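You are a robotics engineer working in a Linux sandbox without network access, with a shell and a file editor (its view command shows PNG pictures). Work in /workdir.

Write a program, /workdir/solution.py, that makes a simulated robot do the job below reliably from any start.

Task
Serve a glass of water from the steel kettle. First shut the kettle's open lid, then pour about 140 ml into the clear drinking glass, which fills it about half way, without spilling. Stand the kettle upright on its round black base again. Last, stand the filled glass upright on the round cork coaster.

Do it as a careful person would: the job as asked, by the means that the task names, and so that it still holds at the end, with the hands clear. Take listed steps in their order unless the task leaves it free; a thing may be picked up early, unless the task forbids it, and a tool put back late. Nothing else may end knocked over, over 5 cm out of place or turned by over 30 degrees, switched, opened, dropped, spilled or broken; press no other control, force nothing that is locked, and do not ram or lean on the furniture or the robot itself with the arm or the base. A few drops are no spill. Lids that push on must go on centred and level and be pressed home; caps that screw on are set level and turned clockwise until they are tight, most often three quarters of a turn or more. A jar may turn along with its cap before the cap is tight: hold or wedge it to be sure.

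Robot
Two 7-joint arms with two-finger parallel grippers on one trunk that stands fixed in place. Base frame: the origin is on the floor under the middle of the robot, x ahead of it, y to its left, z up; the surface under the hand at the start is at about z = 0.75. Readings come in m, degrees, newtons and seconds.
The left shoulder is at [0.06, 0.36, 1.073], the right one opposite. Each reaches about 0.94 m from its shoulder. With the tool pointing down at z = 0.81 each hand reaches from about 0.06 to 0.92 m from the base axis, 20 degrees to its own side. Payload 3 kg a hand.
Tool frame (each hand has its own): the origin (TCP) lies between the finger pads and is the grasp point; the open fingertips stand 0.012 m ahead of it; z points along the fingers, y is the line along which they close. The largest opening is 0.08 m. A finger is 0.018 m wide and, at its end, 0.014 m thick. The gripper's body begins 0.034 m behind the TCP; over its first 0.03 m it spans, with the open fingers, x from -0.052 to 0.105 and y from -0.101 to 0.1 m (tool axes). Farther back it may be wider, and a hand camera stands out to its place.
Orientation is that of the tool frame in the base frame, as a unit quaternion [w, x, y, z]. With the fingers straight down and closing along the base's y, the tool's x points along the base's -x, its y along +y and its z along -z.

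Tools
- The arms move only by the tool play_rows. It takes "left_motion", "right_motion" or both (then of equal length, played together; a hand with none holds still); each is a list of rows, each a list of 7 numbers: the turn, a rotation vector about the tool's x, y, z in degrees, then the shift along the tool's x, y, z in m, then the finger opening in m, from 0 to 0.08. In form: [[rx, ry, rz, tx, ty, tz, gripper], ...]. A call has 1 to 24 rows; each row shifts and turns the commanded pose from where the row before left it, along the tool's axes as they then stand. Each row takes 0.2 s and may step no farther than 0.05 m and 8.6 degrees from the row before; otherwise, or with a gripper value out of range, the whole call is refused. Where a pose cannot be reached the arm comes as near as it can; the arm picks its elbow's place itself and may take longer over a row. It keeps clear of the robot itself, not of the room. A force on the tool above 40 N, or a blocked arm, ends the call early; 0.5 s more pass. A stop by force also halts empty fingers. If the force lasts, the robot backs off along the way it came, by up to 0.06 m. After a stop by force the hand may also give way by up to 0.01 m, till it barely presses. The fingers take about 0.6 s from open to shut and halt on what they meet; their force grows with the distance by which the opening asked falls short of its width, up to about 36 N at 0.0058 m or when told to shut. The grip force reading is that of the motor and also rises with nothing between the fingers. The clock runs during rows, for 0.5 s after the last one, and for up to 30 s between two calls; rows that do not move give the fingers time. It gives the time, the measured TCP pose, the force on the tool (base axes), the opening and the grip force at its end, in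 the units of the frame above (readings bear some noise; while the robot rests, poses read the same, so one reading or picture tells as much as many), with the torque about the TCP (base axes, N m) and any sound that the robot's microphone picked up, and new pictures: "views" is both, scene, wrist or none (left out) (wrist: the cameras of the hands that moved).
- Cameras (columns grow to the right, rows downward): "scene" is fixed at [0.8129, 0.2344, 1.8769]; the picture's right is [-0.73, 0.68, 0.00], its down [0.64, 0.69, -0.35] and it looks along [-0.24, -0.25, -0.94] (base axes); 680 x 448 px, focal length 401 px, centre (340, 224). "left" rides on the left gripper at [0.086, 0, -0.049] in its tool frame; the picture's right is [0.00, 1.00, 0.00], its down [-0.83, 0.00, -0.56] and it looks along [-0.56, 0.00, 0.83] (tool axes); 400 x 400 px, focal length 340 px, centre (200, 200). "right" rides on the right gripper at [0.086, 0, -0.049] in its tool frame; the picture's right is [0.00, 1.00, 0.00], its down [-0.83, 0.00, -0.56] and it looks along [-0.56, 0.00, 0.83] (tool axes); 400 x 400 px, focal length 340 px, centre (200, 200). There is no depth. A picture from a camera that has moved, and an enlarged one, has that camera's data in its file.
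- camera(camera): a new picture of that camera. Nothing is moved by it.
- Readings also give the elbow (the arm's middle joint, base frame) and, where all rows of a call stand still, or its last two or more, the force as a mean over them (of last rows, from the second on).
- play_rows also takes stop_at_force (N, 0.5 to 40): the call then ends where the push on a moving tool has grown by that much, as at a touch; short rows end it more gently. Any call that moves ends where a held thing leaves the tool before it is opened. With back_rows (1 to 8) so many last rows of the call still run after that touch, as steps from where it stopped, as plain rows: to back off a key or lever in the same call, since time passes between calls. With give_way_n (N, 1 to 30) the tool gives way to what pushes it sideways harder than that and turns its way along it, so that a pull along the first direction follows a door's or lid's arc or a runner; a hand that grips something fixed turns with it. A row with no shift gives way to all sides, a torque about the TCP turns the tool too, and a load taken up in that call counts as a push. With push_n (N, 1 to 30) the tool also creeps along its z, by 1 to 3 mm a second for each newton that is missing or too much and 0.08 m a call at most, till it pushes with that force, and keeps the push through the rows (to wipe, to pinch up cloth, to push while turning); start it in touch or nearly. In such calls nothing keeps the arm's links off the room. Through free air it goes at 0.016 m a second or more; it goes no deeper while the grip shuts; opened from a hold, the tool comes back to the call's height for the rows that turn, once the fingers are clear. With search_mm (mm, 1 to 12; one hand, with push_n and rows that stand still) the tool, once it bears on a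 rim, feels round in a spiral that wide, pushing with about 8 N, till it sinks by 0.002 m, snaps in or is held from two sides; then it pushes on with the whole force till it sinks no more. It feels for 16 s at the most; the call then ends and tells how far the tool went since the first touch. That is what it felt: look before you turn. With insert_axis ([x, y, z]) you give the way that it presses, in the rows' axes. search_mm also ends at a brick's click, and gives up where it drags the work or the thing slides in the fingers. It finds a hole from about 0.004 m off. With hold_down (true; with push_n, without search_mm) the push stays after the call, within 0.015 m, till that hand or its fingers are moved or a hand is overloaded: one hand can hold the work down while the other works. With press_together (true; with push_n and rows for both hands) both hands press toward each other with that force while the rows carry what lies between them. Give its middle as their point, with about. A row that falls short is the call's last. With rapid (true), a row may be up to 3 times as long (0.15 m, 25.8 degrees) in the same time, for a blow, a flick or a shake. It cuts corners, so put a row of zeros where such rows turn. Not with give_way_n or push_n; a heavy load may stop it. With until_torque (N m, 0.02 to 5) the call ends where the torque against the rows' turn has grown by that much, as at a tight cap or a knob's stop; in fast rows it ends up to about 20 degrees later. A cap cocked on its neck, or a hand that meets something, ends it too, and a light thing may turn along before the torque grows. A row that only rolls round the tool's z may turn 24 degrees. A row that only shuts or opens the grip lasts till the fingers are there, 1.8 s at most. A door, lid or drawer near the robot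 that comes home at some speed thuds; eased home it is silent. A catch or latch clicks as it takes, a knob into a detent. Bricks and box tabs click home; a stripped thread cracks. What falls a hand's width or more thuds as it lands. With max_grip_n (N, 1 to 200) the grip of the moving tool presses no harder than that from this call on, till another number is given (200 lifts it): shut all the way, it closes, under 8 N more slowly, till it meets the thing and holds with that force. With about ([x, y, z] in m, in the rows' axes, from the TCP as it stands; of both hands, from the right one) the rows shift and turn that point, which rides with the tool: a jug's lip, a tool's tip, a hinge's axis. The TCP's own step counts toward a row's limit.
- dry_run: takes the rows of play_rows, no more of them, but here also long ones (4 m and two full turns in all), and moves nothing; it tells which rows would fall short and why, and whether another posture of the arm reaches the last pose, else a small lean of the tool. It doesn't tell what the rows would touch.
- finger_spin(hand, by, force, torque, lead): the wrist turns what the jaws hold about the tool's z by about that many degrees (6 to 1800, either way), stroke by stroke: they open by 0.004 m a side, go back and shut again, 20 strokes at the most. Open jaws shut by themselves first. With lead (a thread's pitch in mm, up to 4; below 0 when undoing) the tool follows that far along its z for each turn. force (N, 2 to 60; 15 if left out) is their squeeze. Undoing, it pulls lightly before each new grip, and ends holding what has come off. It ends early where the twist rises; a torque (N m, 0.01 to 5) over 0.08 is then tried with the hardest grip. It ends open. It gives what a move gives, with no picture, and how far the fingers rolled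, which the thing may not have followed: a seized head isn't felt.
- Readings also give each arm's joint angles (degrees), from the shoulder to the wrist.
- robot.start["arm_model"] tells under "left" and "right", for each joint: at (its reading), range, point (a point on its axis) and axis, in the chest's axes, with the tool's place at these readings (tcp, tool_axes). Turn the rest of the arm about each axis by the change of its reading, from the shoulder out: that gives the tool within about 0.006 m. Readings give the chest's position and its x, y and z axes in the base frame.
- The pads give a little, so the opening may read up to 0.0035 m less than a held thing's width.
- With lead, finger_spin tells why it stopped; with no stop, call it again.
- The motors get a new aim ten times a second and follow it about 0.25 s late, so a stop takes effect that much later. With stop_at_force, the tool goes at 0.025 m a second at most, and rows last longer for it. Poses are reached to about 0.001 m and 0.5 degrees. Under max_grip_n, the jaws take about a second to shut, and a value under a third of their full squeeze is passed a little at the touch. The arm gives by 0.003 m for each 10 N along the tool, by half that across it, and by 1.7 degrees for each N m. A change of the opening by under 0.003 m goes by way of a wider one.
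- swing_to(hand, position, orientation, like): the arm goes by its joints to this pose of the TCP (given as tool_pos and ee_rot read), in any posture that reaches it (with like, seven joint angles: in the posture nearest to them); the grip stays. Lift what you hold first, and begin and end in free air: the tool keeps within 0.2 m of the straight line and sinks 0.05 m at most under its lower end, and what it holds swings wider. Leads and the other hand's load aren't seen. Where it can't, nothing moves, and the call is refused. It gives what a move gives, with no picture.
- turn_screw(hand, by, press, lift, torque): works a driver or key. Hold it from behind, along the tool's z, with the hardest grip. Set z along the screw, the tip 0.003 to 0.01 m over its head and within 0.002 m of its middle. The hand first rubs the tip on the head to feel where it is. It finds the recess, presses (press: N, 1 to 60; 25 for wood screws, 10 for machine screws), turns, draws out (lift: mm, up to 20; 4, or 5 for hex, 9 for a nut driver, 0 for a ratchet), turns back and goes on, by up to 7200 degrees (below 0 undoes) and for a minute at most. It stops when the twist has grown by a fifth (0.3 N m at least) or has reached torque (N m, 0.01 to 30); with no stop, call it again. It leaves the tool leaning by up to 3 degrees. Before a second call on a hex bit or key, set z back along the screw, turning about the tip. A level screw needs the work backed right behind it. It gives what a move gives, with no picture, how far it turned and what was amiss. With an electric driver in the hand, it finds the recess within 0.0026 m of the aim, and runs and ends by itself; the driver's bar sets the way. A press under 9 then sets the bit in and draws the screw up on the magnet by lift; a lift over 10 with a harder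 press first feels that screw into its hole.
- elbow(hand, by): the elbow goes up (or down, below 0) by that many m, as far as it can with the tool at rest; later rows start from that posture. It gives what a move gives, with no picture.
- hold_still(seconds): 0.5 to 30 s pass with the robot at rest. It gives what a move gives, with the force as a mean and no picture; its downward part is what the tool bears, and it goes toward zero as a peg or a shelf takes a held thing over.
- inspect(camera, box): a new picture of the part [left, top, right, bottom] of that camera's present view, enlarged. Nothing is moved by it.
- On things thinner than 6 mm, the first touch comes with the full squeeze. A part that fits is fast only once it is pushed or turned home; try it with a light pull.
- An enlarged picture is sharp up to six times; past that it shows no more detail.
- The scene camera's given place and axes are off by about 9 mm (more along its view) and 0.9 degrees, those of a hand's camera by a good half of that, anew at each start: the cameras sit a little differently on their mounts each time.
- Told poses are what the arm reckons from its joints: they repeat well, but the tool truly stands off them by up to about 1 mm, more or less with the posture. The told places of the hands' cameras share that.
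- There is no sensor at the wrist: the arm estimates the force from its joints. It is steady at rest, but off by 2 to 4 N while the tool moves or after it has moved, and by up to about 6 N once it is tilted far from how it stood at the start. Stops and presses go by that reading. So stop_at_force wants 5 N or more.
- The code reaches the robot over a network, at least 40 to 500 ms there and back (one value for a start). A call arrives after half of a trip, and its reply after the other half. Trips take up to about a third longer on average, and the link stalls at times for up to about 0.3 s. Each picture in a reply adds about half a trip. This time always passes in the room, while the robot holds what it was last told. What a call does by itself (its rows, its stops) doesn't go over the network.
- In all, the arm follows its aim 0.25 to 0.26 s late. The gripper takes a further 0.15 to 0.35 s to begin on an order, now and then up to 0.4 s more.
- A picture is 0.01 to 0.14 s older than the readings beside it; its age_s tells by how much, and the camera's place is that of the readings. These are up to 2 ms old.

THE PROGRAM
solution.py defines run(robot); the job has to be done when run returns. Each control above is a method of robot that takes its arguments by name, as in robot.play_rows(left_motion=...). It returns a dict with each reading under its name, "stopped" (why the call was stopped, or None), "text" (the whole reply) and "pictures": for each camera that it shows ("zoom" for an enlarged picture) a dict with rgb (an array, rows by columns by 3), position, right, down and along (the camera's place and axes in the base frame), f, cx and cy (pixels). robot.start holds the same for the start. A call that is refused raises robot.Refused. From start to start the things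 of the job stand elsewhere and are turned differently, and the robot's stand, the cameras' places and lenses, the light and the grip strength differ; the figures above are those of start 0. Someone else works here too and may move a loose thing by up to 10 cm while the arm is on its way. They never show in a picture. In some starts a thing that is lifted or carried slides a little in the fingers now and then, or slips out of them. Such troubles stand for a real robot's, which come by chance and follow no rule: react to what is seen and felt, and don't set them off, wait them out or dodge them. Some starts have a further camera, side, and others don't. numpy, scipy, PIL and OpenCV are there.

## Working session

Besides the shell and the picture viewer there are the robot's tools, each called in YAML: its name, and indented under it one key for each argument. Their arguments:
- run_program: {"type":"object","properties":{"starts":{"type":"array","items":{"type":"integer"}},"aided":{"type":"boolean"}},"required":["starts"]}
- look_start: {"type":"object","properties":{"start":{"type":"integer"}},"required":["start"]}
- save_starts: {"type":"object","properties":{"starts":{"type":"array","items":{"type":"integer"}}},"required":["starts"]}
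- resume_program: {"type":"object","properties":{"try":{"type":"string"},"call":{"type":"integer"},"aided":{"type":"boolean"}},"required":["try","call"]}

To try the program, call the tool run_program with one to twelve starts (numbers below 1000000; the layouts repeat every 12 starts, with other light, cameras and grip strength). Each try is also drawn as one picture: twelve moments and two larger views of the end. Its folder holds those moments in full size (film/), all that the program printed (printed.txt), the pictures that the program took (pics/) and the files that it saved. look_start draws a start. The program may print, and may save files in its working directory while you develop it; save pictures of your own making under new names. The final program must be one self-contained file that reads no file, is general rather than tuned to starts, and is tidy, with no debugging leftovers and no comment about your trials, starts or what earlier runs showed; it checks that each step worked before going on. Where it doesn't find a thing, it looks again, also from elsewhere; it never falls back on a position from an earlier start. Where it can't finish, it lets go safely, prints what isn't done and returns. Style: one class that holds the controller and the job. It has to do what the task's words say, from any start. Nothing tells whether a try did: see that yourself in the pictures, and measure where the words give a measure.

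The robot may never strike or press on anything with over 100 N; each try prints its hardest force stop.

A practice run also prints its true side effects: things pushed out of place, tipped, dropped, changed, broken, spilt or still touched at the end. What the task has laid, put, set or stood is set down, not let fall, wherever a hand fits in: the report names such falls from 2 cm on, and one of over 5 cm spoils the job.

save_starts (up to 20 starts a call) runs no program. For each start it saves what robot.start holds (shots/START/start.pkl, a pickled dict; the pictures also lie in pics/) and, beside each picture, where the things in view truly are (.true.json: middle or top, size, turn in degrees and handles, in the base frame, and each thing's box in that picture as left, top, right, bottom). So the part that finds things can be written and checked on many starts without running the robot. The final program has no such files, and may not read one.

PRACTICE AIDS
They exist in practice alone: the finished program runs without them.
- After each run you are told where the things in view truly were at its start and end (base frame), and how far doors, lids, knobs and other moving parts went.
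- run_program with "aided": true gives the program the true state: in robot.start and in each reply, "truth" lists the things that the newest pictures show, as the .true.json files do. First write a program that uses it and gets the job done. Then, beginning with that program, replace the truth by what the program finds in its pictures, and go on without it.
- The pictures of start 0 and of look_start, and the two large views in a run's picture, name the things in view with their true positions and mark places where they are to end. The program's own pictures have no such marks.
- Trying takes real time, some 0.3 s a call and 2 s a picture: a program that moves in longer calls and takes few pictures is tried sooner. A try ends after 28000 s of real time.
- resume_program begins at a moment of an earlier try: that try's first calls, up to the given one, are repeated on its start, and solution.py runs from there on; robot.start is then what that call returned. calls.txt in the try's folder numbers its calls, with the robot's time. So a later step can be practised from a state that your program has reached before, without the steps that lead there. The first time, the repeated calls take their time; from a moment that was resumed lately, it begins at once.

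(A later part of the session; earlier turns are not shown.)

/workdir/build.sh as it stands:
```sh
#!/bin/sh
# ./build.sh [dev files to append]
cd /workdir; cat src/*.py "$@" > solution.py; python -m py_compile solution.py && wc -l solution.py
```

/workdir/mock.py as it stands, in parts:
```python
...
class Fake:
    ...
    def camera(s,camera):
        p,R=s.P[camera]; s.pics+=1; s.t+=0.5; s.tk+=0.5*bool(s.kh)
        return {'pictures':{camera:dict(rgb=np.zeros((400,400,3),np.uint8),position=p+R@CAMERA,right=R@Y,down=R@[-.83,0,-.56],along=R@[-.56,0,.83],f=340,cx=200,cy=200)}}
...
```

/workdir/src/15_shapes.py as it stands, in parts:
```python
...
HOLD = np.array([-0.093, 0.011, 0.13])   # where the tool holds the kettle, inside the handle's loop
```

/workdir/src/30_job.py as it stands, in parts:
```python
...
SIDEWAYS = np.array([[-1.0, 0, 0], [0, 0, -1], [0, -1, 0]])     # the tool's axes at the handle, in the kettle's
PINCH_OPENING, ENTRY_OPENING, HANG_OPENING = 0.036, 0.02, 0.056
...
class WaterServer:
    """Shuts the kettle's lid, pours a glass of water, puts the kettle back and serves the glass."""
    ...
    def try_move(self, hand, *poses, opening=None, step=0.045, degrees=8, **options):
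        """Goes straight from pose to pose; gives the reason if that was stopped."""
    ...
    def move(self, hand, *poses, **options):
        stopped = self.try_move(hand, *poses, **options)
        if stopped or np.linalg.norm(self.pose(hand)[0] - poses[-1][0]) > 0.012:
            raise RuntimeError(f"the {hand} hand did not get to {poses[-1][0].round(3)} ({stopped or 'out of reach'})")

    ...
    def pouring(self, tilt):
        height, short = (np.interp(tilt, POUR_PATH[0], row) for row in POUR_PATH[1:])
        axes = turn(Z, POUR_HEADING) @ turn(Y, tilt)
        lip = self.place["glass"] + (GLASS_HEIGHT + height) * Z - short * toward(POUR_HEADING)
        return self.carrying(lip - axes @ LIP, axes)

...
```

run_program:
  starts: [4,6,7,9,10,42]
  aided: true

```text
start 4: the program ran to its end; ended at 184 s after 131 calls; force stops 0; side effects: glass tipped; spilled 101 ml or g; glass is still touched; something was spilt; picture: runs/025_start4/film.png
truly, at the start (base frame, m): kettle lid middle [0.832, 0.001, 0.996], turned to 79.9 degrees (shut 0.0, open 80.0); kettle middle [0.832, 0.008, 0.858], turned -93.0 degrees; glass middle [0.46, 0.268, 0.8], turned 42.0 degrees; coaster top [0.362, 0.011, 0.756], turned -163.0 degrees; spray trigger middle [0.686, -0.23, 0.917], turned to -0.0 degrees (shut 0.0, open 20.0); kettle switch middle [0.828, -0.066, 0.947], turned to 0.0 degrees (shut 0.0, open 14.0); spray bottle middle [0.665, -0.236, 0.853], turned -165.0 degrees; coiled cord middle [0.773, 0.491, 1.014]; red cloth middle [0.682, -0.131, 0.761], its own corners [[0.625, -0.186, 0.756], [0.609, -0.174, 0.757], [0.744, -0.171, 0.759], [0.758, -0.164, 0.756]], 43% lying open; tray middle [0.71, -0.167, 0.759], turned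 -93.0 degrees
truly, at the end (base frame, m): kettle lid middle [0.834, 0.033, 0.942], turned to -0.0 degrees (shut 0.0, open 80.0); kettle middle [0.834, 0.006, 0.858], turned -91.0 degrees; glass middle [0.587, 0.195, 1.011], turned 63.0 degrees; coaster top [0.362, 0.011, 0.756], turned -163.0 degrees; kettle switch middle [0.832, -0.069, 0.947], turned to 0.0 degrees (shut 0.0, open 14.0); kettle base middle [0.834, 0.035, 0.762], turned -93.0 degrees; coaster middle [0.362, 0.011, 0.753], turned -163.0 degrees; red cloth middle [0.682, -0.131, 0.761], its own corners [[0.625, -0.186, 0.756], [0.609, -0.174, 0.757], [0.744, -0.171, 0.759], [0.758, -0.164, 0.756]], 43% lying open
truly, parts that move: kettle lid turns from 0 (shut) to 80 (open) degrees: 79.9 at the start, -0 to 79.9 on the way, -0 at the end; spray trigger turns from 0 (shut) to 20 (open) degrees: -0 at the start, -0 to -0 on the way, -0 at the end; kettle switch turns from 0 (shut) to 14 (open) degrees: 0 at the start, 0 to 0 on the way, 0 at the end; kettle socket switch turns from 0 (shut) to 14 (open) degrees: 14 at the start, 14 to 14 on the way, 14 at the end; left desk drawer slides from 0 (shut) to 350 (open) mm: 0 at the start, 0 to 0 on the way, 0 at the end
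read 189.9
[-0.54, -0.002, 0.841, 0.0] 0.076 None
t 183.3 real 1091

start 6: the program ran to its end; ended at 175 s after 130 calls; force stops 0; side effects: glass tipped; glass is still touched; picture: runs/025_start6/film.png
truly, at the start (base frame, m): kettle lid middle [0.882, 0.001, 0.996], turned to 79.9 degrees (shut 0.0, open 80.0); kettle middle [0.882, 0.008, 0.858], turned -93.0 degrees; glass middle [0.432, 0.281, 0.8], turned -147.0 degrees; coaster top [0.39, -0.136, 0.756], turned -9.0 degrees; wall socket switch middle [0.469, 0.541, 1.076], turned to 0.0 degrees (shut 0.0, open 14.0); hair dryer switch middle [0.851, 0.463, 1.128], slid to -0.0 (shut 0.0, open 0.012); coiled cord middle [0.823, 0.491, 1.014]; hair dryer middle [0.86, 0.474, 1.168], turned -89.0 degrees; spray trigger middle [0.736, -0.23, 0.917], turned to -0.0 degrees (shut 0.0, open 20.0); coaster middle [0.39, -0.136, 0.753], turned -9.0 degrees; spray bottle middle [0.715, -0.236, 0.853], turned -165.0 degrees
truly, at the end (base frame, m): kettle lid middle [0.882, 0.039, 0.942], turned to -0.0 degrees (shut 0.0, open 80.0); kettle middle [0.883, 0.012, 0.858], turned -87.0 degrees; glass middle [0.637, 0.196, 1.005], turned -136.0 degrees; coaster top [0.39, -0.136, 0.756], turned -9.0 degrees; coiled cord middle [0.823, 0.491, 1.014]; hair dryer switch middle [0.851, 0.463, 1.128], slid to -0.0 (shut 0.0, open 0.012); kettle switch middle [0.887, -0.062, 0.947], turned to 0.0 degrees (shut 0.0, open 14.0); kettle base middle [0.883, 0.035, 0.762], turned -93.0 degrees; wall socket switch middle [0.469, 0.541, 1.076], turned to 0.0 degrees (shut 0.0, open 14.0); hair dryer middle [0.86, 0.474, 1.168], turned -89.0 degrees; left desk drawer middle [0.52, 0.228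, 0.628], slid to 0.0 (shut 0.0, open 0.35); red cloth middle [0.732, -0.131, 0.761], its own corners [[0.675, -0.186, 0.756], [0.659, -0.175, 0.757], [0.794, -0.171, 0.759], [0.808, -0.164, 0.756]], 43% lying open
truly, parts that move: kettle lid turns from 0 (shut) to 80 (open) degrees: 79.9 at the start, -0 to 79.9 on the way, -0 at the end; wall socket switch turns from 0 (shut) to 14 (open) degrees: 0 at the start, 0 to 0 on the way, 0 at the end; hair dryer switch slides from 0 (shut) to 12 (open) mm: -0 at the start, -0 to -0 on the way, -0 at the end; spray trigger turns from 0 (shut) to 20 (open) degrees: -0 at the start, -0 to -0 on the way, -0 at the end; kettle switch turns from 0 (shut) to 14 (open) degrees: 0 at the start, 0 to 0 on the way, 0 at the end; kettle socket switch turns from 0 (shut) to 14 (open) degrees: 14 at the start, 14 to 14 on the way, 14 at the end; left desk drawer slides from 0 (shut) to 350 (open) mm: 0 at the start, 0 to 0 on the way, 0 at the end
read 143.9
[-0.41, 0.0, 0.912, -0.001] 0.0757 None
t 174.8 real 948

start 7: the program ran to its end; ended at 202 s after 127 calls; force stops 0; side effects: glass tipped; spilled 18 ml or g; glass is still touched; something was spilt; picture: runs/025_start7/film.png
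truly, at the start (base frame, m): kettle lid middle [0.832, 0.001, 0.996], turned to 79.9 degrees (shut 0.0, open 80.0); kettle middle [0.832, 0.008, 0.858], turned -93.0 degrees; glass middle [0.464, 0.186, 0.8], turned 104.0 degrees; coaster top [0.432, -0.272, 0.756], turned -36.0 degrees; spray trigger middle [0.686, -0.23, 0.917], turned to -0.0 degrees (shut 0.0, open 20.0); hair dryer middle [0.81, 0.474, 1.168], turned -89.0 degrees; spray bottle middle [0.665, -0.236, 0.853], turned -165.0 degrees; coiled cord middle [0.773, 0.491, 1.014]; coaster middle [0.432, -0.272, 0.753], turned -36.0 degrees; kettle switch middle [0.828, -0.066, 0.947], turned to 0.0 degrees (shut 0.0, open 14.0)
truly, at the end (base frame, m): kettle lid middle [0.832, 0.037, 0.942], turned to -0.0 degrees (shut 0.0, open 80.0); kettle middle [0.831, 0.01, 0.858], turned -91.0 degrees; glass middle [0.584, 0.197, 1.011], turned 96.0 degrees; coaster top [0.432, -0.272, 0.756], turned -36.0 degrees; kettle switch middle [0.829, -0.065, 0.947], turned to 0.0 degrees (shut 0.0, open 14.0); kettle base middle [0.834, 0.035, 0.762], turned -93.0 degrees; hair dryer middle [0.81, 0.474, 1.168], turned -89.0 degrees; left desk drawer middle [0.47, 0.228, 0.628], slid to 0.0 (shut 0.0, open 0.35); red cloth middle [0.682, -0.131, 0.761], its own corners [[0.625, -0.186, 0.756], [0.609, -0.174, 0.757], [0.744, -0.171, 0.759], [0.758, -0.164, 0.756]], 43% lying open; spray trigger middle [0.686, -0.23, 0.917], turned to -0.0 degrees (shut 0.0, open 20.0)
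truly, parts that move: kettle lid turns from 0 (shut) to 80 (open) degrees: 79.9 at the start, -0 to 79.9 on the way, -0 at the end; spray trigger turns from 0 (shut) to 20 (open) degrees: -0 at the start, -0 to -0 on the way, -0 at the end; kettle switch turns from 0 (shut) to 14 (open) degrees: 0 at the start, 0 to 0 on the way, 0 at the end; kettle socket switch turns from 0 (shut) to 14 (open) degrees: 14 at the start, 14 to 14 on the way, 14 at the end; left desk drawer slides from 0 (shut) to 350 (open) mm: 0 at the start, 0 to 0 on the way, 0 at the end
read 85.4
[-0.553, 0.0, 0.833, 0.001] 0.0742 None
t 201.1 real 1029

start 9: the program ran to its end; ended at 170 s after 124 calls; force stops 0; side effects: glass tipped; spilled 92 ml or g; glass is still touched; something was spilt; picture: runs/025_start9/film.png
truly, at the start (base frame, m): kettle lid middle [0.832, 0.001, 0.996], turned to 79.9 degrees (shut 0.0, open 80.0); kettle middle [0.832, 0.008, 0.858], turned -93.0 degrees; glass middle [0.712, 0.269, 0.8], turned -56.0 degrees; coaster top [0.348, 0.093, 0.756], turned 0.0 degrees; spray trigger middle [0.686, -0.23, 0.917], turned to -0.0 degrees (shut 0.0, open 20.0); kettle switch middle [0.828, -0.066, 0.947], turned to 0.0 degrees (shut 0.0, open 14.0); spray bottle middle [0.665, -0.236, 0.853], turned -165.0 degrees; coiled cord middle [0.773, 0.491, 1.014]; red cloth middle [0.682, -0.131, 0.761], its own corners [[0.625, -0.186, 0.756], [0.609, -0.174, 0.757], [0.744, -0.171, 0.759], [0.758, -0.164, 0.756]], 43% lying open; tray middle [0.71, -0.167, 0.759], turned -93.0 degrees
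truly, at the end (base frame, m): kettle lid middle [0.833, 0.036, 0.942], turned to -0.0 degrees (shut 0.0, open 80.0); kettle middle [0.834, 0.009, 0.858], turned -89.0 degrees; glass middle [0.588, 0.198, 1.01], turned -71.0 degrees; coaster top [0.348, 0.093, 0.756], turned 0.0 degrees; coiled cord middle [0.773, 0.491, 1.014]; kettle switch middle [0.836, -0.065, 0.947], turned to 0.0 degrees (shut 0.0, open 14.0); kettle base middle [0.834, 0.035, 0.762], turned -93.0 degrees; coaster middle [0.348, 0.093, 0.753], turned 0.0 degrees; left desk drawer middle [0.47, 0.228, 0.628], slid to 0.0 (shut 0.0, open 0.35); red cloth middle [0.682, -0.131, 0.761], its own corners [[0.625, -0.186, 0.756], [0.609, -0.174, 0.757], [0.744, -0.171, 0.759], [0.758, -0.164, 0.756]], 43% lying open; spray trigger middle [0.686, -0.23, 0.917], turned to -0.0 degrees (shut 0.0, open 20.0)
truly, parts that move: kettle lid turns from 0 (shut) to 80 (open) degrees: 79.9 at the start, -0 to 79.9 on the way, -0 at the end; spray trigger turns from 0 (shut) to 20 (open) degrees: -0 at the start, -0 to -0 on the way, -0 at the end; kettle switch turns from 0 (shut) to 14 (open) degrees: 0 at the start, 0 to 0 on the way, 0 at the end; kettle socket switch turns from 0 (shut) to 14 (open) degrees: 14 at the start, 14 to 14 on the way, 14 at the end; left desk drawer slides from 0 (shut) to 350 (open) mm: 0 at the start, 0 to 0 on the way, 0 at the end
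read 201.3
[-0.538, -0.001, 0.843, 0.001] 0.0751 None
t 169.5 real 1074

start 10: the program ran to its end; ended at 175 s after 121 calls; force stops 0; side effects: glass tipped; spilled 10 ml or g; glass is still touched; something was spilt; picture: runs/025_start10/film.png
truly, at the start (base frame, m): kettle lid middle [0.832, 0.001, 0.996], turned to 79.9 degrees (shut 0.0, open 80.0); kettle middle [0.832, 0.008, 0.858], turned -93.0 degrees; glass middle [0.499, 0.256, 0.8], turned -149.0 degrees; coaster top [0.515, 0.104, 0.756], turned -66.0 degrees; hair dryer middle [0.81, 0.474, 1.168], turned -89.0 degrees; coiled cord middle [0.773, 0.491, 1.014]; spray trigger middle [0.686, -0.23, 0.917], turned to -0.0 degrees (shut 0.0, open 20.0); kettle switch middle [0.828, -0.066, 0.947], turned to 0.0 degrees (shut 0.0, open 14.0); spray bottle middle [0.665, -0.236, 0.853], turned -165.0 degrees
truly, at the end (base frame, m): kettle lid middle [0.833, 0.035, 0.942], turned to -0.0 degrees (shut 0.0, open 80.0); kettle middle [0.834, 0.008, 0.858], turned -89.0 degrees; glass middle [0.589, 0.192, 1.007], turned -134.0 degrees; coaster top [0.515, 0.104, 0.756], turned -66.0 degrees; coaster middle [0.515, 0.104, 0.753], turned -66.0 degrees; kettle switch middle [0.835, -0.067, 0.947], turned to 0.0 degrees (shut 0.0, open 14.0); kettle base middle [0.834, 0.036, 0.762], turned -93.0 degrees; red cloth middle [0.682, -0.131, 0.761], its own corners [[0.625, -0.186, 0.756], [0.609, -0.174, 0.757], [0.744, -0.171, 0.759], [0.758, -0.164, 0.756]], 43% lying open; spray trigger middle [0.686, -0.23, 0.917], turned to -0.0 degrees (shut 0.0, open 20.0)
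truly, parts that move: kettle lid turns from 0 (shut) to 80 (open) degrees: 79.9 at the start, -0 to 79.9 on the way, -0 at the end; spray trigger turns from 0 (shut) to 20 (open) degrees: -0 at the start, -0 to -0 on the way, -0 at the end; kettle switch turns from 0 (shut) to 14 (open) degrees: 0 at the start, 0 to 0 on the way, 0 at the end; kettle socket switch turns from 0 (shut) to 14 (open) degrees: 14 at the start, 14 to 14 on the way, 14 at the end; left desk drawer slides from 0 (shut) to 350 (open) mm: 0 at the start, 0 to 0 on the way, 0 at the end
read 141.2
[-0.542, -0.002, 0.84, 0.001] 0.0752 None
t 175.0 real 996

start 42: the program ran to its end; ended at 181 s after 135 calls; force stops 0; side effects: glass tipped; spilled 175 ml or g; glass was dropped, not set down; something was spilt; picture: runs/025_start42/film.png
truly, at the start (base frame, m): kettle lid middle [0.882, 0.001, 0.996], turned to 79.9 degrees (shut 0.0, open 80.0); kettle middle [0.882, 0.008, 0.858], turned -93.0 degrees; glass middle [0.432, 0.281, 0.8], turned -147.0 degrees; coaster top [0.39, -0.136, 0.756], turned -9.0 degrees; wall socket switch middle [0.469, 0.541, 1.076], turned to 0.0 degrees (shut 0.0, open 14.0); spray trigger middle [0.736, -0.23, 0.917], turned to -0.0 degrees (shut 0.0, open 20.0); kettle switch middle [0.878, -0.066, 0.947], turned to 0.0 degrees (shut 0.0, open 14.0); spray bottle middle [0.715, -0.236, 0.853], turned -165.0 degrees; coiled cord middle [0.823, 0.491, 1.014]; red cloth middle [0.732, -0.131, 0.761], its own corners [[0.675, -0.186, 0.756], [0.659, -0.175, 0.757], [0.794, -0.171, 0.759], [0.808, -0.164, 0.756]], 43% lying open; hair dryer middle [0.86, 0.474, 1.168], turned -89.0 degrees; hair dryer lead middle [0.823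, 0.542, 1.217]; tray middle [0.76, -0.167, 0.759], turned -93.0 degrees
truly, at the end (base frame, m): kettle lid middle [0.883, 0.04, 0.942], turned to -0.0 degrees (shut 0.0, open 80.0); kettle middle [0.882, 0.013, 0.858], turned -92.0 degrees; glass middle [0.702, 0.309, 0.786], turned 176.0 degrees; coaster top [0.39, -0.136, 0.756], turned -9.0 degrees; coiled cord middle [0.823, 0.491, 1.014]; kettle switch middle [0.88, -0.062, 0.947], turned to 0.0 degrees (shut 0.0, open 14.0); kettle base middle [0.884, 0.035, 0.762], turned -93.0 degrees; left desk drawer middle [0.52, 0.228, 0.628], slid to 0.0 (shut 0.0, open 0.35); wall socket switch middle [0.469, 0.541, 1.076], turned to 0.0 degrees (shut 0.0, open 14.0); red cloth middle [0.732, -0.131, 0.761], its own corners [[0.675, -0.186, 0.756], [0.659, -0.175, 0.757], [0.794, -0.171, 0.759], [0.808, -0.164, 0.756]], 43% lying open; hair dryer middle [0.86, 0.474, 1.168], turned -89.0 degrees; hair dryer lead middle [0.823, 0.542, 1.217]
truly, parts that move: kettle lid turns from 0 (shut) to 80 (open) degrees: 79.9 at the start, -0 to 79.9 on the way, -0 at the end; wall socket switch turns from 0 (shut) to 14 (open) degrees: 0 at the start, 0 to 0 on the way, 0 at the end; spray trigger turns from 0 (shut) to 20 (open) degrees: -0 at the start, -0 to -0 on the way, -0 at the end; kettle switch turns from 0 (shut) to 14 (open) degrees: 0 at the start, 0 to 0 on the way, 0 at the end; kettle socket switch turns from 0 (shut) to 14 (open) degrees: 14 at the start, 14 to 14 on the way, 14 at the end; left desk drawer slides from 0 (shut) to 350 (open) mm: 0 at the start, 0 to 0 on the way, 0 at the end
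read 195.5
[-0.441, 0.0, 0.898, -0.002] 0.0 None
t 181.2 real 1025
```

```bash
cd /workdir; grep -E "pour" runs/023_start46/trace.txt | grep -v "pic" | cut -c1-110 | sed -n '1,4p;14,20p'; cat > dev/drain.py <<'E'

import pickle
def run(robot):
    w=WaterServer.__new__(WaterServer); w.robot=robot; w.state=robot.start; w.heard=''; w.opening={'left':.08,'right':HANG_OPENING}
    w.in_hand=SIDEWAYS.T@-HOLD,SIDEWAYS.T; g=np.array([0.644,0.195,0.75]); w.place={'glass':g+0.02*Z}
    w.move('right',w.pouring(55),step=0.01,degrees=4)
    w.place={'glass':g+[0.11,0.0,0.02]}
    w.move('right',w.pouring(55),step=0.02)
    print(w.try_move('right',w.pouring(96),degrees=2.5),w.state['right_tool_pos'],w.state['right_ee_rot'])
    robot.hold_still(seconds=8)
    o=robot.camera(camera='left'); print([(t['centre'],t.get('tilt')) for t in o['truth'] if t['name'] in('kettle','glass')])
E
./build.sh dev/drain.py
```

```text
  85.9 #62 play_ r pour [0.6515, -0.0244, 0.9921] F [-0.9, -1.2, -10.3] w 0.0541 
  88.3 #65 play_ r pour [0.6453, 0.0398, 1.0047] F [0.4, 0.5, -9.8] w 0.0547 
  89.3 #67 play_ r pour [0.6487, 0.0422, 1.0048] F [0.6, -0.9, -10.6] w 0.0547 
  91.0 #70 play_ r pour [0.649, 0.0493, 1.005] F [-0.5, -1.6, -8.1] w 0.0547 
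 104.2 #90 play_ r pour [0.643, 0.1099, 1.0391] F [-0.3, -1.4, -7.4] w 0.0554 
 105.1 #92 play_ r pour [0.6433, 0.11, 1.0402] F [0.4, -0.1, -9.2] w 0.0554 
 106.6 #94 play_ r pour [0.6447, 0.0894, 1.0292] F [0.7, -1.9, -9.9] w 0.0554 
1168 solution.py
```

```bash
cd /workdir && ls && cat dev/drain.py && cat build.sh && wc -l src/*.py
```

```text
__pycache__
build.sh
chk1.py
chk2.py
chk3.py
dat.py
dev
m_left.png
m_scene_a.png
m_scene_b.png
mm.py
mock.py
mont.py
mount.pkl
off.py
pics
pv.py
rect.py
runs
shots
solution.py
src
start0
summ.py
sweep.py
t_a.py
t_aim.py
t_aim2.py
t_cal.py
t_g1.py
t_h1.py
t_hv.py
t_hv2.py
t_k1.py
t_k2.py
t_k3.py
t_k5.py
t_k6.py
t_k7.py
t_k8.py
t_l1.py
t_lv.py
t_p1.py
t_q.py
t_r.py
t_r2.py
t_reach.py
t_round.py
t_s.py
t_sw.py
t_sw2.py
t_w1.py
t_z.py
t_z2.py
t_z3.py
t_z4.py
t_z5.py
t_z6.py
t_z7.py
tab.py
v.png
v2.png

import pickle
def run(robot):
    w=WaterServer.__new__(WaterServer); w.robot=robot; w.state=robot.start; w.heard=''; w.opening={'left':.08,'right':HANG_OPENING}
    w.in_hand=SIDEWAYS.T@-HOLD,SIDEWAYS.T; g=np.array([0.644,0.195,0.75]); w.place={'glass':g+0.02*Z}
    w.move('right',w.pouring(55),step=0.01,degrees=4)
    w.place={'glass':g+[0.11,0.0,0.02]}
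    w.move('right',w.pouring(55),step=0.02)
    print(w.try_move('right',w.pouring(96),degrees=2.5),w.state['right_tool_pos'],w.state['right_ee_rot'])
    robot.hold_still(seconds=8)
    o=robot.camera(camera='left'); print([(t['centre'],t.get('tilt')) for t in o['truth'] if t['name'] in('kettle','glass')])
#!/bin/sh
# ./build.sh [dev files to append]
cd /workdir; cat src/*.py "$@" > solution.py; python -m py_compile solution.py && wc -l solution.py
   86 src/10_geometry.py
   24 src/15_shapes.py
   64 src/18_arm.py
   90 src/20_vision.py
   44 src/22_finders.py
   55 src/23_glass.py
  136 src/24_kettle.py
  658 src/30_job.py
 1157 total
```

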